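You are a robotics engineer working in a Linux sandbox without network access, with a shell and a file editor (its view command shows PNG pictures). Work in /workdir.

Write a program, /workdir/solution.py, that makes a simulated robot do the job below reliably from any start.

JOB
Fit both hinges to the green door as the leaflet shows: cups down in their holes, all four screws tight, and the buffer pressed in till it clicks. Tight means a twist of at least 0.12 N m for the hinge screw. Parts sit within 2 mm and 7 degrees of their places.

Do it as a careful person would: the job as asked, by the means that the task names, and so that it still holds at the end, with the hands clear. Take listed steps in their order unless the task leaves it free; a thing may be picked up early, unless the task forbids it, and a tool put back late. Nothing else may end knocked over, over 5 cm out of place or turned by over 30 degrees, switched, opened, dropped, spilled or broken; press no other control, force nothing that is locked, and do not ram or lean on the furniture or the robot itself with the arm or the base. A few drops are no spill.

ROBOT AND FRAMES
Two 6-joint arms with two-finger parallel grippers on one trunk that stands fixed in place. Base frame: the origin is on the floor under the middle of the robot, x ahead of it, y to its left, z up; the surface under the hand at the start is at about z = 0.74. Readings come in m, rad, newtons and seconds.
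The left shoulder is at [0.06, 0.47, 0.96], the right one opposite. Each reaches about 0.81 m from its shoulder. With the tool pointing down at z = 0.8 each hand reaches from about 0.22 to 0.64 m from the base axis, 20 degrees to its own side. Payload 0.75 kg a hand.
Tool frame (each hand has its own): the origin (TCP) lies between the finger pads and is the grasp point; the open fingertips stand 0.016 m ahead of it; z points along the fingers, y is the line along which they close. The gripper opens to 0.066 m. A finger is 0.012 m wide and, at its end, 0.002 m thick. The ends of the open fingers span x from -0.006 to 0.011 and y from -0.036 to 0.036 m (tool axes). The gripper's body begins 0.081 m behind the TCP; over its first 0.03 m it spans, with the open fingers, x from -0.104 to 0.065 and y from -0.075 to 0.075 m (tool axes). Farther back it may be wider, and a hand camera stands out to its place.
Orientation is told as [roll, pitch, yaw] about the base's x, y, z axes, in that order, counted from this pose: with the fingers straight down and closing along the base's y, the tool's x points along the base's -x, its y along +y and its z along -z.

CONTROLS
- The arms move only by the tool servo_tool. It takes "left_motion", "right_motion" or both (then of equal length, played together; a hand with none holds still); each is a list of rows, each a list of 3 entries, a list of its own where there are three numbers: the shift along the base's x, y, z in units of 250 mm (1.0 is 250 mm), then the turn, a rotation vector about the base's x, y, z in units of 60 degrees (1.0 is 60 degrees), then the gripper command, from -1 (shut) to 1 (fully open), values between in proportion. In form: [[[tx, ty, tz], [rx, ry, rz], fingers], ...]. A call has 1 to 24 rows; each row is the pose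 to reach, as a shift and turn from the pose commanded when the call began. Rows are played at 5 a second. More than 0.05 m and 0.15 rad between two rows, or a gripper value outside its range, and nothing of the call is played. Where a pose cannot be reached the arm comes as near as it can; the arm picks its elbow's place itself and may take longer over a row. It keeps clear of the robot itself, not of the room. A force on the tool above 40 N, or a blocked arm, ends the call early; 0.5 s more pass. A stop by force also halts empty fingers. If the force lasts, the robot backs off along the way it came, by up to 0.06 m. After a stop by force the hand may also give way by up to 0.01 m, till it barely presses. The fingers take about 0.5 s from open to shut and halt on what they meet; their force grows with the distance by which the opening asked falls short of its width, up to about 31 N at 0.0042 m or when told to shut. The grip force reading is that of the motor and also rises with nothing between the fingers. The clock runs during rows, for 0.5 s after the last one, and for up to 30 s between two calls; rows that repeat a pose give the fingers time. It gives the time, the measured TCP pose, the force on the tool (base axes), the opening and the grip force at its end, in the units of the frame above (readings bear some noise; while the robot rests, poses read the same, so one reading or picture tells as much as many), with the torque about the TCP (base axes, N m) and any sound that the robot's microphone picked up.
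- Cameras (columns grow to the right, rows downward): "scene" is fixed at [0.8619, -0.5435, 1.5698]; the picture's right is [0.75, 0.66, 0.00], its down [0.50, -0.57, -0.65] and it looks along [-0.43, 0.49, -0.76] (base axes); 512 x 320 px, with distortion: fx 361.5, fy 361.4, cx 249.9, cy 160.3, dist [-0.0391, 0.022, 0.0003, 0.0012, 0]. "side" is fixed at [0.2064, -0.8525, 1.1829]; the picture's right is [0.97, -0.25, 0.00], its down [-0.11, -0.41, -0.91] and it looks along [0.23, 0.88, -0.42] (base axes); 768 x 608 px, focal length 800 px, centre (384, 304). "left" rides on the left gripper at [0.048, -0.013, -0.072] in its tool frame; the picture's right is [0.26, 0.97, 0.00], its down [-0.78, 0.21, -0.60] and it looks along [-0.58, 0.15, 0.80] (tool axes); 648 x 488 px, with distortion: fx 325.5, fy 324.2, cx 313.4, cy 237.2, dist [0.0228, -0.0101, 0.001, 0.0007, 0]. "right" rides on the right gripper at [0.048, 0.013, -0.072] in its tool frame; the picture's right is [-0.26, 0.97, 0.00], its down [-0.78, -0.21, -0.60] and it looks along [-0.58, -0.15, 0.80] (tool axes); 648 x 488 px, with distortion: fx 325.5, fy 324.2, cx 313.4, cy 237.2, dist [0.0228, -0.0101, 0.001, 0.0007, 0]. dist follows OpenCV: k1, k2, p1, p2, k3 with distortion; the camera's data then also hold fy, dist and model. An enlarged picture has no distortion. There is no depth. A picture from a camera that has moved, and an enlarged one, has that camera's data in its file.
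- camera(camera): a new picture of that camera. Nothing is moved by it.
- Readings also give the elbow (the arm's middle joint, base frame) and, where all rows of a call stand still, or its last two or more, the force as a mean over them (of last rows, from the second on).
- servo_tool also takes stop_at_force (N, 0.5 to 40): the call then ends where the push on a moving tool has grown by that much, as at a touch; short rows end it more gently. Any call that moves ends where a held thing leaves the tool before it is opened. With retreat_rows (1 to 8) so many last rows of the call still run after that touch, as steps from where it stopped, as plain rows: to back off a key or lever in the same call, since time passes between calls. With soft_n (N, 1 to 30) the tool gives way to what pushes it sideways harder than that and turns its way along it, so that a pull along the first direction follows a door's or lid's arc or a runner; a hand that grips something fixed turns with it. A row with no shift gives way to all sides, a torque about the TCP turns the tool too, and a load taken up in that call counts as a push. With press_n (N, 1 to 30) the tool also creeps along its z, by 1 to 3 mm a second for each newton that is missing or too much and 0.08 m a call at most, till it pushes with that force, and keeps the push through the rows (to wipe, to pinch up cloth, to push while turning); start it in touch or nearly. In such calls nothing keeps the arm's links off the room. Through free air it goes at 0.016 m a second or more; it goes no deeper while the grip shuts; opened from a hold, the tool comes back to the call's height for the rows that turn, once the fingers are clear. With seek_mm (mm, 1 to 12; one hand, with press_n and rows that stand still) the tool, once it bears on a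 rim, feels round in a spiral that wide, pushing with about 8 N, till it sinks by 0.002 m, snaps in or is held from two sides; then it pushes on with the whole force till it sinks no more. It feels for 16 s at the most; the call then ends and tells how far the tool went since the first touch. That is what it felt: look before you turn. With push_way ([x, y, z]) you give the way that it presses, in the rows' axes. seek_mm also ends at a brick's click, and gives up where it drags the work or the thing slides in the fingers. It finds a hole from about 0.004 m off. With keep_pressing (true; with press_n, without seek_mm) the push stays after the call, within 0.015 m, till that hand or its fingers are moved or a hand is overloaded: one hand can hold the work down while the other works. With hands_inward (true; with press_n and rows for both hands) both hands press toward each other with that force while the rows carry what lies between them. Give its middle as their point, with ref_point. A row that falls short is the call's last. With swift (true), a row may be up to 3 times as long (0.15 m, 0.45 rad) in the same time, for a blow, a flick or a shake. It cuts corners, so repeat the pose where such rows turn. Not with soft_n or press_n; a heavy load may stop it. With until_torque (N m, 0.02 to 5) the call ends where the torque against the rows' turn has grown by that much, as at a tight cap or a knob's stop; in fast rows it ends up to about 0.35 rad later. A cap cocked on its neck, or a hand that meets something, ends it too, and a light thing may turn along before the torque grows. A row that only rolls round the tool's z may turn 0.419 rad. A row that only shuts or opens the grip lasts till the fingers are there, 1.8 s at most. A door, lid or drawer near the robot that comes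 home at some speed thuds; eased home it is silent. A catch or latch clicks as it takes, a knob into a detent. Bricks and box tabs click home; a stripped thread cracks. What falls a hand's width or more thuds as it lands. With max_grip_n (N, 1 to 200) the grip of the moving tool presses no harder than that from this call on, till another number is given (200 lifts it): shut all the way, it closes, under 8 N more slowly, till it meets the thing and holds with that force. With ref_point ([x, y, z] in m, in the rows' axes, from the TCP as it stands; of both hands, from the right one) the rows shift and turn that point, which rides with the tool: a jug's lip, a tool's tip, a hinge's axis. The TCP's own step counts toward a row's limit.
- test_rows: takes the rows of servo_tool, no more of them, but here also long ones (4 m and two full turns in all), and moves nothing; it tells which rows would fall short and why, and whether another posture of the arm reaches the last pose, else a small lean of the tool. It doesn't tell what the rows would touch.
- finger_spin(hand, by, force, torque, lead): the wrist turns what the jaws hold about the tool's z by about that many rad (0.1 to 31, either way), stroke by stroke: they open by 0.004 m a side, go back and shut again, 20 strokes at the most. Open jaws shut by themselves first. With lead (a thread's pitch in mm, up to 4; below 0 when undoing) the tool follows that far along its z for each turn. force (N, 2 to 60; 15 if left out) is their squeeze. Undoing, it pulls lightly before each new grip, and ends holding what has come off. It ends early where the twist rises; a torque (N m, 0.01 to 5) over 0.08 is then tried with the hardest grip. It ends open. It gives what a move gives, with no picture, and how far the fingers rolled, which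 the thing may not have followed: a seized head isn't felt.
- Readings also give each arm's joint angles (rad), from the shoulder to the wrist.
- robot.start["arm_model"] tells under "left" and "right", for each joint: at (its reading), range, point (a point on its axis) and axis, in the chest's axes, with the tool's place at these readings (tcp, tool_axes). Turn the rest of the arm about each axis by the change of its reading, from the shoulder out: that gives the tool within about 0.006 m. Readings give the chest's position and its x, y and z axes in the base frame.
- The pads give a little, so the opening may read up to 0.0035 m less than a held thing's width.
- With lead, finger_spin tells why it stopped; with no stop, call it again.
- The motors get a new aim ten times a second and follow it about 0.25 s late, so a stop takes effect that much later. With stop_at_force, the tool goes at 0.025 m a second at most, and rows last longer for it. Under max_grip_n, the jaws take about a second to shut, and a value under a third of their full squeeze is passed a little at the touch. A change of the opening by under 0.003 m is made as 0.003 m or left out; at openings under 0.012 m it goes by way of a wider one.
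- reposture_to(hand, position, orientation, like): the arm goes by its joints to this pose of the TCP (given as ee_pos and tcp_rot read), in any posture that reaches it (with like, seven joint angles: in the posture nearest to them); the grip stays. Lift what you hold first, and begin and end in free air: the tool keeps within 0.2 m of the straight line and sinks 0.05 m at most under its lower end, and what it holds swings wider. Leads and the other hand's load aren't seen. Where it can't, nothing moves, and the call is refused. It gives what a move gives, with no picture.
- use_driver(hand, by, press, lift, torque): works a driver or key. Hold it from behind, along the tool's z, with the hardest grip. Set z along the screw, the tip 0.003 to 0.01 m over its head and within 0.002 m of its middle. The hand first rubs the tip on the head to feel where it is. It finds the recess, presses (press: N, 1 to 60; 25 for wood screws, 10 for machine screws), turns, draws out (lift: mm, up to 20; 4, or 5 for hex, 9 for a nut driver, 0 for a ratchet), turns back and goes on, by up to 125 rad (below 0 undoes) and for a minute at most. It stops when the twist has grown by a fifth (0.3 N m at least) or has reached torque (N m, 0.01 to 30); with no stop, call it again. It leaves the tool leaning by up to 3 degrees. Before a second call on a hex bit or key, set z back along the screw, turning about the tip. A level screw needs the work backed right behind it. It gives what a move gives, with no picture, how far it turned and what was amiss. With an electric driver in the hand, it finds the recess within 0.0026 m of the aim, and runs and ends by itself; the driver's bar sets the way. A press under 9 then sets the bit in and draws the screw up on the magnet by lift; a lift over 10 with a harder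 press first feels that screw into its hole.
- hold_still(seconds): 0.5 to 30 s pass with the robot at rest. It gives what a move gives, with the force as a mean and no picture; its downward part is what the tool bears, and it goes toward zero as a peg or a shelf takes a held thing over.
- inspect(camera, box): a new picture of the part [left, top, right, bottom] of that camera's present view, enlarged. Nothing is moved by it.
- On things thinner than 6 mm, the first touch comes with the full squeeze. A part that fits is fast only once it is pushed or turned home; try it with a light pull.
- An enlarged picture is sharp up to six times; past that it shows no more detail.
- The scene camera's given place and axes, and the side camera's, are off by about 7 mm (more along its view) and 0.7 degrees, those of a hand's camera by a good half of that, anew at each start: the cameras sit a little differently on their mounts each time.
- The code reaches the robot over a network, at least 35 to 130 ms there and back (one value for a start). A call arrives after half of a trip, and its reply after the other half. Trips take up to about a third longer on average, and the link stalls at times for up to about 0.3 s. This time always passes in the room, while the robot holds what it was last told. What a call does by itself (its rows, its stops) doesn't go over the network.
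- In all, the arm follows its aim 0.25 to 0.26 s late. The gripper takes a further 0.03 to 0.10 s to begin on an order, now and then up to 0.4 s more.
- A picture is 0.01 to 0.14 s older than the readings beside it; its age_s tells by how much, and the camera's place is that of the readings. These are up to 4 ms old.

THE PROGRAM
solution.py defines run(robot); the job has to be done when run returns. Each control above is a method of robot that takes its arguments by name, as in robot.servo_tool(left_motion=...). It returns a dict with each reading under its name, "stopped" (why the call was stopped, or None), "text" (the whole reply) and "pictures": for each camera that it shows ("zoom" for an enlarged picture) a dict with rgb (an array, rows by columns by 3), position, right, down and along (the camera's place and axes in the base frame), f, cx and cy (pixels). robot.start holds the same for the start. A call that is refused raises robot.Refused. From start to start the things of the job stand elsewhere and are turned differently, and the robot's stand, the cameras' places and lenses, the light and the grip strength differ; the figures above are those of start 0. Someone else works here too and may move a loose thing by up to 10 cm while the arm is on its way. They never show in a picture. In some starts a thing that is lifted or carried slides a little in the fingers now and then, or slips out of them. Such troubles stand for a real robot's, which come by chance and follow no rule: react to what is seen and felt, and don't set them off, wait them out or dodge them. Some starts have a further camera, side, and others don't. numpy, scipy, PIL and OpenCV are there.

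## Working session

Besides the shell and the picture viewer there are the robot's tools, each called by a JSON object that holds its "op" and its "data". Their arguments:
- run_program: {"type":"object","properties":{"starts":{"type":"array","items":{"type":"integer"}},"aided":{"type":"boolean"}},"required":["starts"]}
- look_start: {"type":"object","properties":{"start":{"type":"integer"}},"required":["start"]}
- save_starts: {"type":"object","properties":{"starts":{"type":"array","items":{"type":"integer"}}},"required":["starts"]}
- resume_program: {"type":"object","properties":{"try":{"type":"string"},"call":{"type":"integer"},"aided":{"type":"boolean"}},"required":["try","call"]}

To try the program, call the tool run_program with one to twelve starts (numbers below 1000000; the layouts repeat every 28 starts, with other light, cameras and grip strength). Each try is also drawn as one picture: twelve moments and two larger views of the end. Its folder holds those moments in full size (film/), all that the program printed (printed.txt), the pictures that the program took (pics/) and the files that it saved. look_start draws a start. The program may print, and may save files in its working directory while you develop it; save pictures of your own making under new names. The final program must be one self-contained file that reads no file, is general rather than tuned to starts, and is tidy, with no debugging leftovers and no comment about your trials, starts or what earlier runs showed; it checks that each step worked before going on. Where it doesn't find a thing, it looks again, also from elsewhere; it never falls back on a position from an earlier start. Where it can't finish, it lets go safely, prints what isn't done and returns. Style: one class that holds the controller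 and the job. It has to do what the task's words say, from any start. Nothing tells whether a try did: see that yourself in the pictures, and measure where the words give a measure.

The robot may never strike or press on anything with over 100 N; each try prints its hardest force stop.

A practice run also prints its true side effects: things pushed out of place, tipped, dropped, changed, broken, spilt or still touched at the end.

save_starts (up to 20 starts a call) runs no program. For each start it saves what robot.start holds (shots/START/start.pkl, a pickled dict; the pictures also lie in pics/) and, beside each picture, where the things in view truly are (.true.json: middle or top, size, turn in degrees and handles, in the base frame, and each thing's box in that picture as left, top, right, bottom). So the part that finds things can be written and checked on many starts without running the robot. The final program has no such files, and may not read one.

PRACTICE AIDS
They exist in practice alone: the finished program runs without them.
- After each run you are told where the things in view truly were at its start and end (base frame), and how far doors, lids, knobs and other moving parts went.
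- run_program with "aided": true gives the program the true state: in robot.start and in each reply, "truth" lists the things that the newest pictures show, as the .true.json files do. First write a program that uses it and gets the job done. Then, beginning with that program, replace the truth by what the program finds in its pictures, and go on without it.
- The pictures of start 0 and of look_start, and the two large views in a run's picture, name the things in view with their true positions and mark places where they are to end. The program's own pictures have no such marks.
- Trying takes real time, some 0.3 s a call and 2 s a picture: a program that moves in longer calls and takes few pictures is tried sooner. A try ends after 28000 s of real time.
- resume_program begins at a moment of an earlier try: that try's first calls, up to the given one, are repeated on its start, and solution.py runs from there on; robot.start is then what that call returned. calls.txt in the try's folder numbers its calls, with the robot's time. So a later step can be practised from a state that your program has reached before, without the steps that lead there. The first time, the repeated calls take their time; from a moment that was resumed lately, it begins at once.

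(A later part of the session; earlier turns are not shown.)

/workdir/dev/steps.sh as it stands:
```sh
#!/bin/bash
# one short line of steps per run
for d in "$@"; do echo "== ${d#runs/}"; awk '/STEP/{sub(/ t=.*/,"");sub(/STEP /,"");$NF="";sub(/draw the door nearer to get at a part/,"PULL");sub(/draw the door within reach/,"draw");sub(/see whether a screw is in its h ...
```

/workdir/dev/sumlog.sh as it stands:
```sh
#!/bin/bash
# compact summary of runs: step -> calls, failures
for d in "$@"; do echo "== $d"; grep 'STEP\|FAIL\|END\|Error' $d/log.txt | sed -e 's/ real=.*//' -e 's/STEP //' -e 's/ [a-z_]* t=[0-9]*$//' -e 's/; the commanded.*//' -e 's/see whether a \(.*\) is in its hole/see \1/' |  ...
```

{"op": "run_program", "data": {"starts": [225,226,227,229,231,233,235,236,237], "aided": true}}

```text
start 225: the program ran to its end; ended at 1294 s after 506 calls; force stops 0; side effects: none; picture: runs/065_start225/film.png
truly, at the start (base frame, m): concealed hinge middle [0.562, 0.312, 0.783], turned 157.0 degrees; concealed hinge middle [0.339, 0.119, 0.772], turned 163.0 degrees; hinge screw middle [0.417, -0.512, 0.744], turned 36.0 degrees; hinge screw middle [0.303, -0.323, 0.744], turned 103.0 degrees; hinge screw middle [0.607, -0.325, 0.744], turned 101.0 degrees; hinge screw middle [0.299, -0.231, 0.744], turned 104.0 degrees; door buffer middle [0.277, -0.397, 0.748], turned -145.0 degrees; electric cross screwdriver middle [0.609, -0.416, 0.899], turned -105.0 degrees; cross screwdriver middle [0.589, -0.497, 0.841], turned -105.0 degrees; way bar (green end pushed in: it drives in; red: o middle [0.605, -0.415, 0.848], slid to 0.005 (shut -0.005, open 0.005); screw block middle [0.395, -0.4, 0.749], turned -90.0 degrees; electric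 cross screwdriver shaft middle [0.61, -0.416, 0.795], turned to -0.0 degrees (shut 0.0, open 360.0); tool block middle [0.599, -0.457, 0.775], turned -105.0 degrees; wall unit door middle [0.455, -0.1, 0.749], turned -90.0 degrees; hinge block middle [0.465, 0.21, 0.749], turned -90.0 degrees; leaflet middle [0.769, 0.027, 0.873], turned -80.0 degrees
truly, at the end (base frame, m): concealed hinge middle [0.557, 0.019, 0.789], turned -90.0 degrees; concealed hinge middle [0.556, -0.211, 0.789], turned -92.0 degrees; hinge screw middle [0.544, -0.187, 0.755], turned 51.0 degrees; hinge screw middle [0.545, 0.043, 0.755], turned -7.0 degrees; hinge screw middle [0.545, -0.005, 0.755], turned 118.0 degrees; hinge screw middle [0.543, -0.235, 0.755], turned 160.0 degrees; door buffer middle [0.341, -0.095, 0.758], turned -119.0 degrees; screw block middle [0.395, -0.4, 0.749], turned -90.0 degrees; cross screwdriver middle [0.589, -0.497, 0.841], turned -105.0 degrees; electric cross screwdriver middle [0.612, -0.419, 0.899], turned -122.0 degrees; way bar (green end pushed in: it drives in; red: o middle [0.607, -0.415, 0.849], slid to 0.005 (shut -0.005, open 0.005)
truly, parts that move: way bar (green end pushed in: it drives in; red: o slides from -5 (shut) to 5 (open) mm: 5 at the start, 5 to 5 on the way, 5 at the end; electric cross screwdriver shaft turns from 0 (shut) to 360 (open) degrees: -0 at the start, -8071 to -0 on the way, -8070.9 at the end

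start 226: the program did not end by itself; ended at 190 s after 60 calls; force stops 0; side effects: none; picture: runs/065_start226/film.png
truly, at the start (base frame, m): concealed hinge middle [0.453, 0.541, 0.783], turned -102.0 degrees; concealed hinge middle [0.668, 0.38, 0.783], turned 52.0 degrees; hinge screw middle [0.357, -0.119, 0.744], turned 70.0 degrees; hinge screw middle [0.35, 0.055, 0.744], turned -74.0 degrees; hinge screw middle [0.418, -0.283, 0.744], turned -140.0 degrees; hinge screw middle [0.351, -0.198, 0.744], turned 66.0 degrees; door buffer middle [0.465, -0.297, 0.748], turned -140.0 degrees; wall unit door middle [0.505, 0.1, 0.749], turned -90.0 degrees; hinge block middle [0.515, 0.41, 0.749], turned -90.0 degrees; screw block middle [0.445, -0.2, 0.749], turned -90.0 degrees; electric cross screwdriver middle [0.625, -0.215, 0.899], turned -95.0 degrees; way bar (green end pushed in: it drives in; red: o middle [0.62, -0.214, 0.848], slid to 0.005 (shut -0.005, open 0.005)
truly, at the end (base frame, m): concealed hinge middle [0.453, 0.541, 0.783], turned -102.0 degrees; concealed hinge middle [0.668, 0.38, 0.783], turned 52.0 degrees; hinge screw middle [0.357, -0.119, 0.744], turned 70.0 degrees; hinge screw middle [0.35, 0.055, 0.744], turned -74.0 degrees; hinge screw middle [0.418, -0.283, 0.744], turned -140.0 degrees; hinge screw middle [0.351, -0.198, 0.744], turned 66.0 degrees; door buffer middle [0.465, -0.297, 0.748], turned -140.0 degrees; hinge block middle [0.515, 0.41, 0.749], turned -90.0 degrees; leaflet middle [0.841, 0.233, 0.873], turned -94.0 degrees; wall unit door middle [0.505, 0.1, 0.749], turned -90.0 degrees
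truly, parts that move: way bar (green end pushed in: it drives in; red: o slides from -5 (shut) to 5 (open) mm: 5 at the start, 5 to 5 on the way, 5 at the end; electric cross screwdriver shaft turns from 0 (shut) to 360 (open) degrees: -0 at the start, -0 to -0 on the way, -0 at the end

start 227: the program ran to its end; ended at 1699 s after 701 calls; force stops 1, the hardest at 40 N; side effects: none; picture: runs/065_start227/film.png
truly, at the start (base frame, m): concealed hinge middle [0.485, 0.599, 0.762], turned 18.0 degrees; concealed hinge middle [0.584, 0.366, 0.783], turned -81.0 degrees; hinge screw middle [0.291, -0.088, 0.744], turned 142.0 degrees; hinge screw middle [0.278, -0.212, 0.744], turned 109.0 degrees; hinge screw middle [0.497, -0.183, 0.744], turned 178.0 degrees; hinge screw middle [0.321, -0.274, 0.744], turned 49.0 degrees; door buffer middle [0.297, -0.141, 0.748], turned 28.0 degrees; screw block middle [0.395, -0.2, 0.749], turned -90.0 degrees; wall unit door middle [0.455, 0.1, 0.749], turned -90.0 degrees; electric cross screwdriver middle [0.606, -0.193, 0.899], turned -98.0 degrees; way bar (green end pushed in: it drives in; red: o middle [0.601, -0.192, 0.848], slid to 0.005 (shut -0.005, open 0.005); hinge block middle [0.447, 0.451, 0.749], turned -96.0 degrees; cross screwdriver middle [0.596, -0.276, 0.841], turned -98.0 degrees; electric cross screwdriver shaft middle [0.607, -0.193, 0.795], turned to -0.0 degrees (shut 0.0, open 360.0)
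truly, at the end (base frame, m): concealed hinge middle [0.56, 0.218, 0.789], turned -89.0 degrees; concealed hinge middle [0.564, -0.012, 0.789], turned -88.0 degrees; hinge screw middle [0.552, -0.036, 0.755], turned 105.0 degrees; hinge screw middle [0.548, 0.242, 0.755], turned -24.0 degrees; hinge screw middle [0.548, 0.194, 0.755], turned 108.0 degrees; hinge screw middle [0.551, 0.012, 0.755], turned 17.0 degrees; door buffer middle [0.347, 0.1, 0.758], turned -166.0 degrees; hinge block middle [0.447, 0.451, 0.749], turned -96.0 degrees; screw block middle [0.395, -0.2, 0.749], turned -90.0 degrees; cross screwdriver middle [0.595, -0.276, 0.841], turned -97.0 degrees
truly, parts that move: way bar (green end pushed in: it drives in; red: o slides from -5 (shut) to 5 (open) mm: 5 at the start, 5 to 5 on the way, 5 at the end; electric cross screwdriver shaft turns from 0 (shut) to 360 (open) degrees: -0 at the start, -8070.8 to 0.5 on the way, -8070.8 at the end

start 229: the program ran to its end; ended at 1572 s after 644 calls; force stops 0; side effects: none; picture: runs/065_start229/film.png
truly, at the start (base frame, m): concealed hinge middle [0.508, 0.454, 0.763], turned 71.0 degrees; concealed hinge middle [0.381, 0.328, 0.763], turned 11.0 degrees; hinge screw middle [0.451, -0.231, 0.744], turned -168.0 degrees; hinge screw middle [0.347, -0.382, 0.744], turned 106.0 degrees; hinge screw middle [0.487, -0.376, 0.744], turned -34.0 degrees; hinge screw middle [0.395, -0.377, 0.744], turned 86.0 degrees; door buffer middle [0.559, -0.264, 0.748], turned -180.0 degrees; wall unit door middle [0.505, 0.0, 0.749], turned -90.0 degrees; screw block middle [0.445, -0.3, 0.749], turned -90.0 degrees; electric cross screwdriver middle [0.647, -0.311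, 0.899], turned -73.0 degrees; hinge block middle [0.512, 0.319, 0.749], turned -70.0 degrees; way bar (green end pushed in: it drives in; red: o middle [0.642, -0.312, 0.848], slid to 0.005 (shut -0.005, open 0.005); cross screwdriver middle [0.672, -0.391, 0.841], turned -73.0 degrees; electric cross screwdriver shaft middle [0.647, -0.311, 0.795], turned to -0.0 degrees (shut 0.0, open 360.0)
truly, at the end (base frame, m): concealed hinge middle [0.618, 0.113, 0.789], turned -91.0 degrees; concealed hinge middle [0.617, -0.116, 0.789], turned -91.0 degrees; hinge screw middle [0.606, 0.09, 0.755], turned 26.0 degrees; hinge screw middle [0.605, -0.092, 0.755], turned 150.0 degrees; hinge screw middle [0.605, -0.14, 0.755], turned 88.0 degrees; hinge screw middle [0.606, 0.138, 0.755], turned 13.0 degrees; door buffer middle [0.402, -0.001, 0.758], turned -77.0 degrees; screw block middle [0.445, -0.3, 0.749], turned -90.0 degrees; hinge block middle [0.512, 0.319, 0.749], turned -70.0 degrees
truly, parts that move: way bar (green end pushed in: it drives in; red: o slides from -5 (shut) to 5 (open) mm: 5 at the start, 5 to 5 on the way, 5 at the end; electric cross screwdriver shaft turns from 0 (shut) to 360 (open) degrees: -0 at the start, -7929.8 to -0 on the way, -7929.8 at the end

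start 231: the program ran to its end; ended at 1503 s after 623 calls; force stops 0; side effects: none; picture: runs/065_start231/film.png
truly, at the start (base frame, m): concealed hinge middle [0.338, 0.355, 0.783], turned -120.0 degrees; concealed hinge middle [0.636, 0.395, 0.783], turned -134.0 degrees; hinge screw middle [0.52, -0.161, 0.744], turned 73.0 degrees; hinge screw middle [0.295, 0.145, 0.744], turned 86.0 degrees; hinge screw middle [0.35, -0.314, 0.744], turned -131.0 degrees; hinge screw middle [0.476, -0.148, 0.744], turned -160.0 degrees; door buffer middle [0.276, -0.131, 0.748], turned 169.0 degrees; wall unit door middle [0.455, 0.1, 0.749], turned -90.0 degrees; screw block middle [0.357, -0.179, 0.749], turned -86.0 degrees; cross screwdriver middle [0.674, -0.266, 0.841], turned -111.0 degrees; electric cross screwdriver middle [0.702, -0.187, 0.899], turned -111.0 degrees; way bar (green end pushed in: it drives in; red: o middle [0.698, -0.186, 0.848], slid to 0.005 (shut -0.005, open 0.005); tool block middle [0.688, -0.228, 0.775], turned -111.0 degrees; electric cross screwdriver shaft middle [0.703, -0.188, 0.795], turned to -0.0 degrees (shut 0.0, open 360.0); hinge block middle [0.465, 0.41, 0.749], turned -90.0 degrees; leaflet middle [0.801, 0.124, 0.873], turned -94.0 degrees
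truly, at the end (base frame, m): concealed hinge middle [0.568, 0.214, 0.789], turned -90.0 degrees; concealed hinge middle [0.568, -0.016, 0.789], turned -90.0 degrees; hinge screw middle [0.556, -0.04, 0.755], turned 73.0 degrees; hinge screw middle [0.556, 0.19, 0.755], turned 101.0 degrees; hinge screw middle [0.556, 0.008, 0.755], turned 78.0 degrees; hinge screw middle [0.556, 0.238, 0.755], turned -1.0 degrees; door buffer middle [0.353, 0.099, 0.758], turned -104.0 degrees; hinge block middle [0.465, 0.41, 0.749], turned -90.0 degrees; screw block middle [0.357, -0.18, 0.749], turned -85.0 degrees
truly, parts that move: way bar (green end pushed in: it drives in; red: o slides from -5 (shut) to 5 (open) mm: 5 at the start, 5 to 5 on the way, 5 at the end; electric cross screwdriver shaft turns from 0 (shut) to 360 (open) degrees: -0 at the start, -8029.5 to 0.8 on the way, -8029.4 at the end

start 233: the program ran to its end; ended at 2124 s after 886 calls; force stops 0; side effects: none; picture: runs/065_start233/film.png
truly, at the start (base frame, m): concealed hinge middle [0.367, 0.286, 0.783], turned 100.0 degrees; concealed hinge middle [0.511, 0.436, 0.783], turned 157.0 degrees; hinge screw middle [0.469, -0.432, 0.744], turned 95.0 degrees; hinge screw middle [0.401, -0.437, 0.744], turned -177.0 degrees; hinge screw middle [0.335, -0.115, 0.744], turned 168.0 degrees; hinge screw middle [0.513, -0.386, 0.744], turned -55.0 degrees; door buffer middle [0.421, -0.222, 0.748], turned 171.0 degrees; wall unit door middle [0.505, 0.0, 0.749], turned -90.0 degrees; screw block middle [0.445, -0.3, 0.749], turned -90.0 degrees; electric cross screwdriver middle [0.675, -0.316, 0.899], turned -84.0 degrees; hinge block middle [0.515, 0.31, 0.749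], turned -90.0 degrees; way bar (green end pushed in: it drives in; red: o middle [0.67, -0.317, 0.848], slid to 0.005 (shut -0.005, open 0.005); cross screwdriver middle [0.684, -0.399, 0.841], turned -84.0 degrees; electric cross screwdriver shaft middle [0.676, -0.316, 0.795], turned to -0.0 degrees (shut 0.0, open 360.0)
truly, at the end (base frame, m): concealed hinge middle [0.59, -0.137, 0.789], turned -92.0 degrees; concealed hinge middle [0.61, 0.092, 0.789], turned -95.0 degrees; hinge screw middle [0.576, -0.159, 0.755], turned 133.0 degrees; hinge screw middle [0.6, 0.118, 0.755], turned 20.0 degrees; hinge screw middle [0.652, 0.033, 0.744], turned 77.0 degrees; hinge screw middle [0.596, 0.07, 0.755], turned 55.0 degrees; door buffer middle [0.421, -0.222, 0.748], turned 171.0 degrees; screw block middle [0.445, -0.3, 0.749], turned -90.0 degrees; hinge block middle [0.515, 0.31, 0.749], turned -90.0 degrees
truly, parts that move: way bar (green end pushed in: it drives in; red: o slides from -5 (shut) to 5 (open) mm: 5 at the start, 5 to 5 on the way, 5 at the end; electric cross screwdriver shaft turns from 0 (shut) to 360 (open) degrees: -0 at the start, -14367.1 to 1.5 on the way, -14367.1 at the end
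not done: draw the door nearer to get at a part
not done: set screw 2
not done: set the buffer
not done: press the buffer in

start 235: the simulator could not run this start; take another

start 236: the program ran to its end; ended at 1421 s after 573 calls; force stops 0; side effects: none; picture: runs/065_start236/film.png
truly, at the start (base frame, m): concealed hinge middle [0.364, 0.311, 0.783], turned 106.0 degrees; concealed hinge middle [0.763, 0.41, 0.783], turned -100.0 degrees; hinge screw middle [0.445, -0.336, 0.744], turned 180.0 degrees; hinge screw middle [0.324, -0.239, 0.744], turned -169.0 degrees; hinge screw middle [0.587, -0.297, 0.744], turned 96.0 degrees; hinge screw middle [0.374, -0.175, 0.744], turned -175.0 degrees; door buffer middle [0.56, -0.214, 0.748], turned 148.0 degrees; screw block middle [0.445, -0.25, 0.749], turned -90.0 degrees; wall unit door middle [0.505, 0.05, 0.749], turned -90.0 degrees; cross screwdriver middle [0.694, -0.317, 0.841], turned -111.0 degrees; electric cross screwdriver middle [0.723, -0.239, 0.899], turned -111.0 degrees; way bar (green end pushed in: it drives in; red: o middle [0.719, -0.237, 0.848], slid to 0.005 (shut -0.005, open 0.005); electric cross screwdriver shaft middle [0.724, -0.239, 0.795], turned to -0.0 degrees (shut 0.0, open 360.0); tool block middle [0.709, -0.279, 0.775], turned -111.0 degrees; hinge block middle [0.515, 0.36, 0.749], turned -90.0 degrees
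truly, at the end (base frame, m): concealed hinge middle [0.616, -0.066, 0.789], turned -89.0 degrees; concealed hinge middle [0.616, 0.164, 0.789], turned -90.0 degrees; hinge screw middle [0.604, -0.042, 0.755], turned 95.0 degrees; hinge screw middle [0.604, 0.188, 0.755], turned 58.0 degrees; hinge screw middle [0.604, -0.09, 0.755], turned 76.0 degrees; hinge screw middle [0.604, 0.14, 0.755], turned 77.0 degrees; door buffer middle [0.401, 0.05, 0.758], turned -67.0 degrees; hinge block middle [0.515, 0.36, 0.749], turned -90.0 degrees; screw block middle [0.445, -0.25, 0.749], turned -90.0 degrees
truly, parts that move: way bar (green end pushed in: it drives in; red: o slides from -5 (shut) to 5 (open) mm: 5 at the start, 5 to 5 on the way, 5 at the end; electric cross screwdriver shaft turns from 0 (shut) to 360 (open) degrees: -0 at the start, -8004.8 to -0 on the way, -8004.6 at the end

start 237: the simulator could not run this start; take another
```

```bash
cd /workdir; for d in runs/065_start*; do dev/steps.sh $d | cut -c1-1100; done; ls runs/065_start226 | head -30 | tr '\n' ' '; cat runs/065_start226/printed.txt | tail -5; tail -5 runs/065_start226/log.txt; tail -3 runs/065_start226/calls.txt; ls runs/065_start235 runs/065_start237 | head -20 | tr '\n' ' '; tail -3 runs/065_start23[57]/log.txt; free -m; df -h /workdir | tail -1
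```

```text
== 065_start225
0 survey|77 fit hinge 1|109 fit hinge 2|149 set 3|201 set 1|243 set 4|268 !servo_tool was refused: row 3 steps far|269 set 4|312 set 2|349 tighten 1|385 tighten 2|404 tighten 3|422 tighten 4|442 put the driver back|455 set the buffer|490 press the buffer in|503|503| END [] 505 calls real 2266 129
== 065_start226
0 survey|
== 065_start227
0 survey|76 fit hinge 1|134 fit hinge 2|190 set 3|247 set 1|258 !right arm was stopped: stopped in row 1|259 set 1|320 set 4|377 set 2|431 tighten 1|471 tighten 2|487 !screw has not gone down|488 see|500 tighten 2|527 tighten 3|574 tighten 4|595 put the driver back|630 set the buffer|680 press the buffer in|699|701| END [] 701 calls real 2597 169
== 065_start229
0 survey|76 fit hinge 1|131 fit hinge 2|166 set 3|228 !screw does not find its hole|229 set 3|256 set 1|288 set 4|339 set 2|381 !screw does not find its hole|382 set 2|410 tighten 1|466 tighten 2|484 tighten 3|525 tighten 4|544 put the driver back|577 set the buffer|628 press the buffer in|640|640| END [] 644 calls real 2514 157
== 065_start231
0 survey|79 fit hinge 1|136 fit hinge 2|169 set 3|237 !screw does not find its hole|238 set 3|287 set 1|319 set 4|370 set 2|400 tighten 1|446 tighten 2|464 tighten 3|507 tighten 4|526 put the driver back|559 set the buffer|609 press the buffer in|621|623| END [] 623 calls real 2404 150
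== 065_start233
0 survey|75 fit hinge 1|129 fit hinge 2|162 set 3|227 !screw does not find its hole|228 fit hinge 2|261 set 3|308 see|319 set 3|346 !nogrip screw|347 PULL|378 set 3|380 !nogrip screw|381 PULL|409 set 3|444 !screw does not find its hole|445 fit hinge 2|476 set 3|505 set 1|536 set 4|540 !nogrip screw|541 set 4|594 set 2|598 !nogrip screw|599 set 2|601 !nogrip screw|602 set 2|604 !nogrip screw|605 set 2|607 !nogrip screw|608 set 2|610 !nogrip screw|611 set 2|613 !nogrip screw|614 tighten 1|651 !screw has not gone down|652 see|664 tighten 1|695 !screw has not gone down|696 see|710 tighten 1|760 tighten 3|779 tighten 4|800 set 2|816 !nogrip screw|817 set 2|819 !nogrip screw|820 set 2|822 !nogrip screw|823 set 2|825 !nogrip screw|826 set 2|828 !nogrip screw|829 set 2|831 !nogrip screw|832 put the driver back|854 shift the door back|885|885| END ['draw the door nearer to 
== 065_start235
0 survey|
== 065_start236
0 survey|74 fit hinge 1|130 fit hinge 2|175 set 3|228 set 1|279 set 4|333 set 2|363 tighten 1|403 tighten 2|421 tighten 3|463 tighten 4|483 put the driver back|517 set the buffer|557 press the buffer in|571|573| END [] 573 calls real 2269 142
== 065_start237
0 survey|
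calls.txt film film.png log.txt pics printed.txt solution.py   0 STEP find the parts and the tools g t=0 real=0
 31 spot [ 627.5 -202.5]
 51 spot [ 622.5 -207.5]
 55 driver 0.69 block 0.93 driver d=[ 4.5  9.5 -2.2] axis 0.4 yaw 2.3 (tilt 0) block turn -2.0 pic 16
58 180.5 s inspect
59 189.8 s servo_tool
60 189.9 s inspect
runs/065_start235: log.txt pics printed.txt solution.py  runs/065_start237: log.txt pics printed.txt solution.py                total        used        free      shared  buff/cache   available
Mem:            3984         356        3634          13         236        3628
Swap:              0           0           0
/dev/vda        252G   14G   69G  17% /tail: option used in invalid context -- 3
```

```bash
cd /workdir; ls runs | tail -12; wc -l src/*.py; cat dev/steps.sh; cat dev/fails.sh; cat dev/part.sh; cat dev/exp_whole.py
```

```text
064_start206
064_start215
064_start221
065_start225
065_start226
065_start227
065_start229
065_start231
065_start233
065_start235
065_start236
065_start237
   271 src/a_geometry.py
   261 src/b_shapes.py
   300 src/c_vision.py
   263 src/d_motion.py
   478 src/e_look.py
   288 src/f_handle.py
   506 src/g_job.py
  2367 total
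#!/bin/bash
# one short line of steps per run
for d in "$@"; do echo "== ${d#runs/}"; awk '/STEP/{sub(/ t=.*/,"");sub(/STEP /,"");$NF="";sub(/draw the door nearer to get at a part/,"PULL");sub(/draw the door within reach/,"draw");sub(/see whether a screw is in its hole/,"see");sub(/find the parts and the tools/,"survey");sub(/ screw/,"");printf "%s|",$0;next} /FAIL/{sub(/\|.*/,"");sub(/FAIL /,"!");sub(/no grip brings the /,"nogrip ");sub(/ to its place/,"");sub(/the /,"");printf "%s|",substr($0,1,44);next} /^END|Error/{printf " %s",substr($0,1,30)}' $d/log.txt | sed 's/ |/|/g; s/  */ /g'; echo; done
#!/bin/bash
# one line per run: failures and the end state
for r in "$@"; do dev/sumlog.sh $r | tr '|' '\n' | grep '==\|FAIL\|END\|Error' | cut -c1-200 | tr '\n' '|' | sed 's/  */ /g; s/FAIL //g; s/runs\///'; echo; done
#!/bin/bash
# part.sh RUN FROM TO : compact log
awk -v a=$2 -v b=$3 '$1>=a && $1<=b' runs/$1*/log.txt | cut -c1-200 | sed 's/  */ /g; s/ deep / d/; s/\[ /[/g; s/ \]/]/g' | awk '/ dab | bear | shove /{printf "%s", $0; next}{print}' | cut -c1-${4:-360}
from hx import *
def run(robot):
    F=Trace(robot)
    try: F.run()
    except Exception: log(traceback.format_exc()[-1200:])
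    log('END',[s[0] for s in F.pending()],F.n,'calls','real %.0f'%(time.time()-F.t0),F.readings['t'],'cpu %.0f'%time.process_time(),'rss',__import__('resource').getrusage(0).ru_maxrss//1024); F.flush(); F.dump()
```

```bash
cd /workdir; dev/steps.sh runs/065_start233 | cut -c1-200 | head -100
```

```text
== 065_start233
0 survey|75 fit hinge 1|129 fit hinge 2|162 set 3|227 !screw does not find its hole|228 fit hinge 2|261 set 3|308 see|319 set 3|346 !nogrip screw|347 PULL|378 set 3|380 !nogrip screw|381 PULL|409 set 
```

```bash
cd /workdir; grep -v '^ *$' runs/065_start233/log.txt | awk '/STEP|FAIL|END/' | cut -c1-220; echo; dev/part.sh 065_start233 195 346 260 | head -150
```

```text
  0 STEP find the parts and the tools g t=0 real=0
 75 STEP fit hinge 1 fit_hinge t=286 real=820
129 STEP fit hinge 2 fit_hinge t=414 real=972
162 STEP set screw 3 stand t=494 real=1063
227 FAIL the screw does not find its hole | 
228 STEP fit hinge 2 fit_hinge t=645 real=1245
261 STEP set screw 3 stand t=711 real=1327
308 STEP see whether a screw is in its hole look_again t=825 real=1533
319 STEP set screw 3 stand t=860 real=1571
346 FAIL no grip brings the screw to its place | 
347 STEP draw the door nearer to get at a part draw_door_off t=953 real=1668
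378 STEP set screw 3 stand t=1020 real=1762
380 FAIL no grip brings the screw to its place | 
381 STEP draw the door nearer to get at a part draw_door_off t=1031 real=1772
409 STEP set screw 3 stand t=1088 real=1852
444 FAIL the screw does not find its hole | 
445 STEP fit hinge 2 fit_hinge t=1173 real=1949
476 STEP set screw 3 stand t=1236 real=2019
505 STEP set screw 1 stand t=1300 real=2126
536 STEP set screw 4 stand t=1374 real=2237
540 FAIL no grip brings the screw to its place | 
541 STEP set screw 4 stand t=1395 real=2258
594 STEP set screw 2 stand t=1516 real=2418
598 FAIL no grip brings the screw to its place | 
599 STEP set screw 2 stand t=1536 real=2436
601 FAIL no grip brings the screw to its place | 
602 STEP set screw 2 stand t=1542 real=2444
604 FAIL no grip brings the screw to its place | 
605 STEP set screw 2 stand t=1548 real=2453
607 FAIL no grip brings the screw to its place | 
608 STEP set screw 2 stand t=1557 real=2464
610 FAIL no grip brings the screw to its place | 
611 STEP set screw 2 stand t=1565 real=2474
613 FAIL no grip brings the screw to its place | 
614 STEP tighten screw 1 drive t=1572 real=2483
651 FAIL the screw has not gone down | 
652 STEP see whether a screw is in its hole look_again t=1650 real=2582
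664 STEP tighten screw 1 drive t=1674 real=2612
695 FAIL the screw has not gone down | 
696 STEP see whether a screw is in its hole look_again t=1736 real=2699
710 STEP tighten screw 1 drive t=1763 real=2734
760 STEP tighten screw 3 drive t=1855 real=2864
779 STEP tighten screw 4 drive t=1891 real=2930
800 STEP set screw 2 stand t=1930 real=3001
816 FAIL no grip brings the screw to its place | 
817 STEP set screw 2 stand t=1968 real=3050
819 FAIL no grip brings the screw to its place | 
820 STEP set screw 2 stand t=1973 real=3057
822 FAIL no grip brings the screw to its place | 
823 STEP set screw 2 stand t=1980 real=3066
825 FAIL no grip brings the screw to its place | 
826 STEP set screw 2 stand t=1986 real=3074
828 FAIL no grip brings the screw to its place | 
829 STEP set screw 2 stand t=1992 real=3082
831 FAIL no grip brings the screw to its place | 
832 STEP put the driver back stow_driver t=1999 real=3091
854 STEP shift the door back push_door_back t=2045 real=3153
885 STEP  park t=2116 real=3243
885 STEP  park t=2116 real=3243
END ['draw the door nearer to get at a part', 'set screw 2', 'set the buffer', 'press the buffer in'] 886 calls real 3249 2123.9 cpu 329 rss 544

195 hold True 0.68 w 9.7 [-0.9 -3.1 0.4] [-0.5 0.1 0.4] pic 48
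198 hold True 0.70 w 9.5 [-1.5 -4.2 0.8] [-0.5 -0.1 0.5] pic 49
199 door True 0.62 [505.3 1.8] 0.19 hinge 0.6 [0.0, 0.0] pic 50
201 dab [0.6 1.1 -0.3] d0 202 dab [0.4 -0. 0.2] d0 203 dab [-0.5 -2.1 0.4] d0.003 204 hold True 0.69 w 9.5 [-1.4 -4. 0.7] [-0.5 -0. 0.5] pic 51
204 door True 0.61 [504.8 1.6] 0.19 hinge -0.0 [0.0, 0.0] pic 51
204 tip [-18.8 -1.9 -0.] ([0.584, 0.089, 0.767], 4)
205 dab [-1.1 2.4 -1.6] d0 206 dab [0.9 -0. 0.2] d0 207 hold True 0.62 w 9.5 [-0.6 -3.8 0.3] [-0.1 -0.1 1.1] pic 52
207 door True 0.66 [505.6 1.6] 0.34 hinge -1.7 [-1.0, 0.0] pic 52
207 tip [-0. -0.2 4.5] ([0.604, 0.091, 0.771], 3)
208 dab [0.6 -0.6 -0.2] d0.0013 209 hold True 0.68 w 9.7 [0.1 -16.4 -0.2] [0.9 0.1 3.4] pic 53
209 door True 0.63 [508.3 -1.2] 0.44 hinge -6.4 [-5.0, 0.0] pic 53
209 tip [0.8 1.3 -2.1] ([0.601, 0.091, 0.767], 15)
210 dab [-12.1 8.3 -7.1] d0 211 dab [-4.2 3.7 3.8] d0 212 hold True 0.77 w 9.7 [0.6 -17.4 -0.4] [1. 0.3 3.8] pic 54
212 door True 0.67 [508.8 -1.9] 0.58 hinge -6.6 [-6.0, 0.0] pic 54
212 tip [-4.2 3.9 7.9] ([0.598, 0.093, 0.778], 5)
215 hold True 0.85 w 9.7 [1. -17.7 -0.6] [1.3 0.4 3.7] pic 55
217 dab [0.3 0.6 -1.1] d0 218 dab [-0.8 0.5 -3.] d0.003 222 refine screw False 0.11 moved 0 axis 0 spin 0 pic 56
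227 examine screw [528. -1. 761.] True 0.77
227 set down
227 FAIL the screw does not find its hole | 
228 STEP fit hinge 2 fit_hinge t=645 real=1245
228 grip hinge left fine z [0.71 0. -0.71] x [-0.7 0. -0.7] q [0.7 0.8 1.3 -0.8 0.6 1.2]
232 refine hinge True 0.74 moved 2 axis 0 spin 2 pic 58
234 dab [-0.5 -0.2 0.5] d0 235 dab [0.5 0.1 -0.3] d0.0 236 shut w 17.0
238 hold True 0.83 w 17.0 [-0. -1.2 0.3] [-0.3 0. -0.8] pic 59
240 hold True 0.83 w 17.0 [0.1 -1.1 0.5] [-0.3 -0. -0.9] pic 60
242 door True 0.89 [505.8 1.6] -0.19 pic 61
244 hold True 0.81 w 17.0 [0.2 -1.1 0.6] [-0.3 -0. -0.9] pic 62
246 dab [0.8 1.2 -1.4] d0 247 dab [-2.2 1.3 -1.6] d0 248 dab [0.2 -1.3 0.2] d0 249 dab [1.9 0.3 1.] d0.007 250 hold True 0.87 w 17.0 [0.1 -1. 0.6] [-0.3 -0. -0.8] pic 63
251 dab [-0.9 -0.1 -4.8] d0.007 252 press_on 8.0
254 hold True 0.87 w 17.0 [0. -0.9 0.7] [-0.3 -0.1 -0.8] pic 64
261 door True 1.00 [504.4 1.] 0.17 pic 65
261 seated True 0.62 [0.1 -0.3 -0.2] [-0. 0.3 0.1] [([0.615, -0.117, 0.789], -88.0, 0), ([0.616, 0.113, 0.789], -90.0, 0), ([0.505, -0.001, 0.749], -90.0, 0)]
261 STEP set screw 3 stand t=711 real=1327
261 grip screw left fine z [0.79 0. -0.62] x [-0.6 0. -0.8] q [0.9 0.9 1. -0.3 0.9 -2.5]
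266 refine screw True 0.78 moved 5 axis 1 spin 0 pic 66
268 dab [1.3 2.5 -0.3] d0 269 dab [-1.1 0.2 -0.9] d0 270 dab [0.5 -1.7 2.3] d0.002 271 dab [0.1 -0.4 2.1] d0.002 272 shut w 9.5
274 hold True 0.61 w 9.5 [0.1 1.6 -0.4] [-0.9 0. 2.1] pic 67
278 hold True 0.53 w 9.5 [0.3 1.7 -0.8] [0.1 0.1 2.3] pic 68
280 door True 0.58 [502.4 2.4] -0.68 hinge 0.0 [0.0, 0.0] pic 69
282 dab [0.2 -0.2 0.] d0 283 dab [1.7 0.1 -0.6] d0.003 284 hold True 0.64 w 9.5 [-0. 1.3 -0.6] [0.1 0.1 2.3] pic 70
284 door True 0.63 [503.3 3.1] -0.99 hinge 0.1 [0.0, 0.0] pic 70
284 tip [-18.6 -0.1 -0.] ([0.584, 0.09, 0.767], 2)
285 dab [-0.7 -0.1 1.1] d0 286 dab [0.3 1. -1.] d0 287 hold True 0.60 w 9.5 [-0.4 1.9 -0.] [0.2 0.2 2.3] pic 71
287 door True 0.56 [503.5 3.3] -1.10 hinge 1.1 [0.0, 0.0] pic 71
287 tip [0.2 1. 4.] ([0.603, 0.091, 0.771], 1)
288 dab [0.2 -3.9 1.9] d0.0013 289 hold True 0.56 w 9.5 [0.5 2.3 -0.3] [-0.2 0. 4.3] pic 72
289 door True 0.61 [503.1 3.7] -1.04 hinge 1.0 [-1.0, 0.0] pic 72
289 tip [2.6 -4.9 1.1] ([0.603, 0.086, 0.769], 7)
290 dab [1.4 1.9 1.1] d0.0013 291 hold True 0.57 w 9.5 [-0.8 13. 0.6] [-0.3 0.2 3.6] pic 73
291 door True 0.55 [502.6 4.] -1.14 hinge 1.0 [-1.0, 0.0] pic 73
291 tip [-1. 2.2 1.7] ([0.602, 0.092, 0.769], 7)
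292 dab [0. 1.6 0.2] d0 293 dab [0.3 0.4 -0.7] d0 294 hold True 0.55 w 9.5 [1.4 0.9 -0.] [-0.2 -0. 3.9] pic 74
294 door True 0.64 [502.3 5.1] -1.33 hinge 0.3 [-1.0, 0.0] pic 74
294 tip [3.7 -1.2 4.6] ([0.602, 0.09, 0.771], 4)
295 dab [0.2 -1.7 1.] d0.0013 296 hold True 0.52 w 9.5 [0.9 1. 0.4] [-0.2 0. 3.9] pic 75
296 door True 0.56 [502.7 4.1] -1.08 hinge 0.3 [-1.0, 0.0] pic 75
296 tip [0.1 -1.1 0.9] ([0.6, 0.09, 0.768], 9)
297 press_on 2.2
298 hold True 0.57 w 9.5 [0.6 1.1 0.8] [-0.1 0. 3.9] pic 76
298 door True 0.55 [502.7 3.9] -1.03 hinge 0.5 [-1.0, 0.0] pic 76
298 tip [0.7 -1.3 0.8] ([0.601, 0.089, 0.768], 9)
299 dab [-0.5 -0.7 1.] d0.0013 300 hold True 0.52 w 9.5 [0.2 1.3 1.2] [-0.1 0.1 3.9] pic 77
300 door True 0.54 [502.5 3.8] -1.03 hinge -0.6 [-2.0, 0.0] pic 77
300 tip [-0.2 -0.7 1.] ([0.6, 0.09, 0.768], 9)
301 press_on 2.3
302 hold True 0.53 w 9.5 [0.5 1.9 0.9] [-0.8 0. 5.6] pic 78
302 door True 0.58 [502.2 3.7] -0.99 hinge 0.1 [-2.0, 0.0] pic 78
302 tip [2.5 -1.2 0.2] ([0.6, 0.089, 0.768], 8)
303 dab [-0.3 0.5 0.8] d0.0013 304 hold True 0.56 w 9.5 [0.9 0.3 0.7] [-0.4 -0. 4.9] pic 79
304 door True 0.56 [501.8 3.7] -1.02 hinge -0.7 [-2.0, 0.0] pic 79
304 tip [0.3 0.5 0.6] ([0.598, 0.091, 0.769], 8)
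308 door True 0.70 [501.4 3.2] -0.74 hinge -2.0 [-2.0, 0.0] pic 80
308 stands False 0.00 [-0. 0.1] [0. 0. 0.1] ([0.62, 0.072, 0.762], 77) pic 80
308 STEP see whether a screw is in its hole look_again t=825 real=1533
311 door True 0.63 [503.9 2.9] -0.07 hinge -2.8 [-2.0, 0.0] pic 81
311 stands False 0.03 [0.5 0.2] [0. -0.1 -0.] ([0.62, 0.072, 0.762], 77) pic 81
317 door True 0.80 [503.8 1.5] 0.30 pic 83
317 door True 0.81 [504.2 2.1] 0.36 pic 83
319 door True 0.69 [506.9 2.3] 0.63 hinge -3.0 [-2.0, 0.0] pic 84
319 stands False 0.00 [0. 0.] [0. 0. 0.] ([0.62, 0.072, 0.762], 77) pic 84
319 STEP set screw 3 stand t=860 real=1571
323 examine screw [604. 94. 761.] True 0.81
323 grip screw left rough z [0.56 -0.82 -0.13] x [0.8 0.6 -0.2] q [0.8 1. 1.2 -1.3 0.7 1.8]
327 refine screw True 0.60 moved 2 axis 2 spin 0 pic 86
329 dab [0.9 1.2 1.] d0 330 dab [0.2 -0.2 -0.1] d0 331 dab [1.1 -1.1 1.4] d0.002 332 dab [0.3 -1.6 1.4] d0.002 333 dab [-0.3 -0.7 1.5] d0.002 334 shut w 0.0
336 grip screw left rough z [0.69 -0.59 -0.42] x [-0.7 -0.7 -0.1] q [0.7 0.9 1.2 -0.5 0.4 -2.4]
340 refine screw False 0.00 moved 0 axis 0 spin -0 pic 87
344 examine screw [618. 74. 761.] False 0.17
346 examine screw [655. 35. 743.] True 0.75
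346 FAIL no grip brings the screw to its place | 
```

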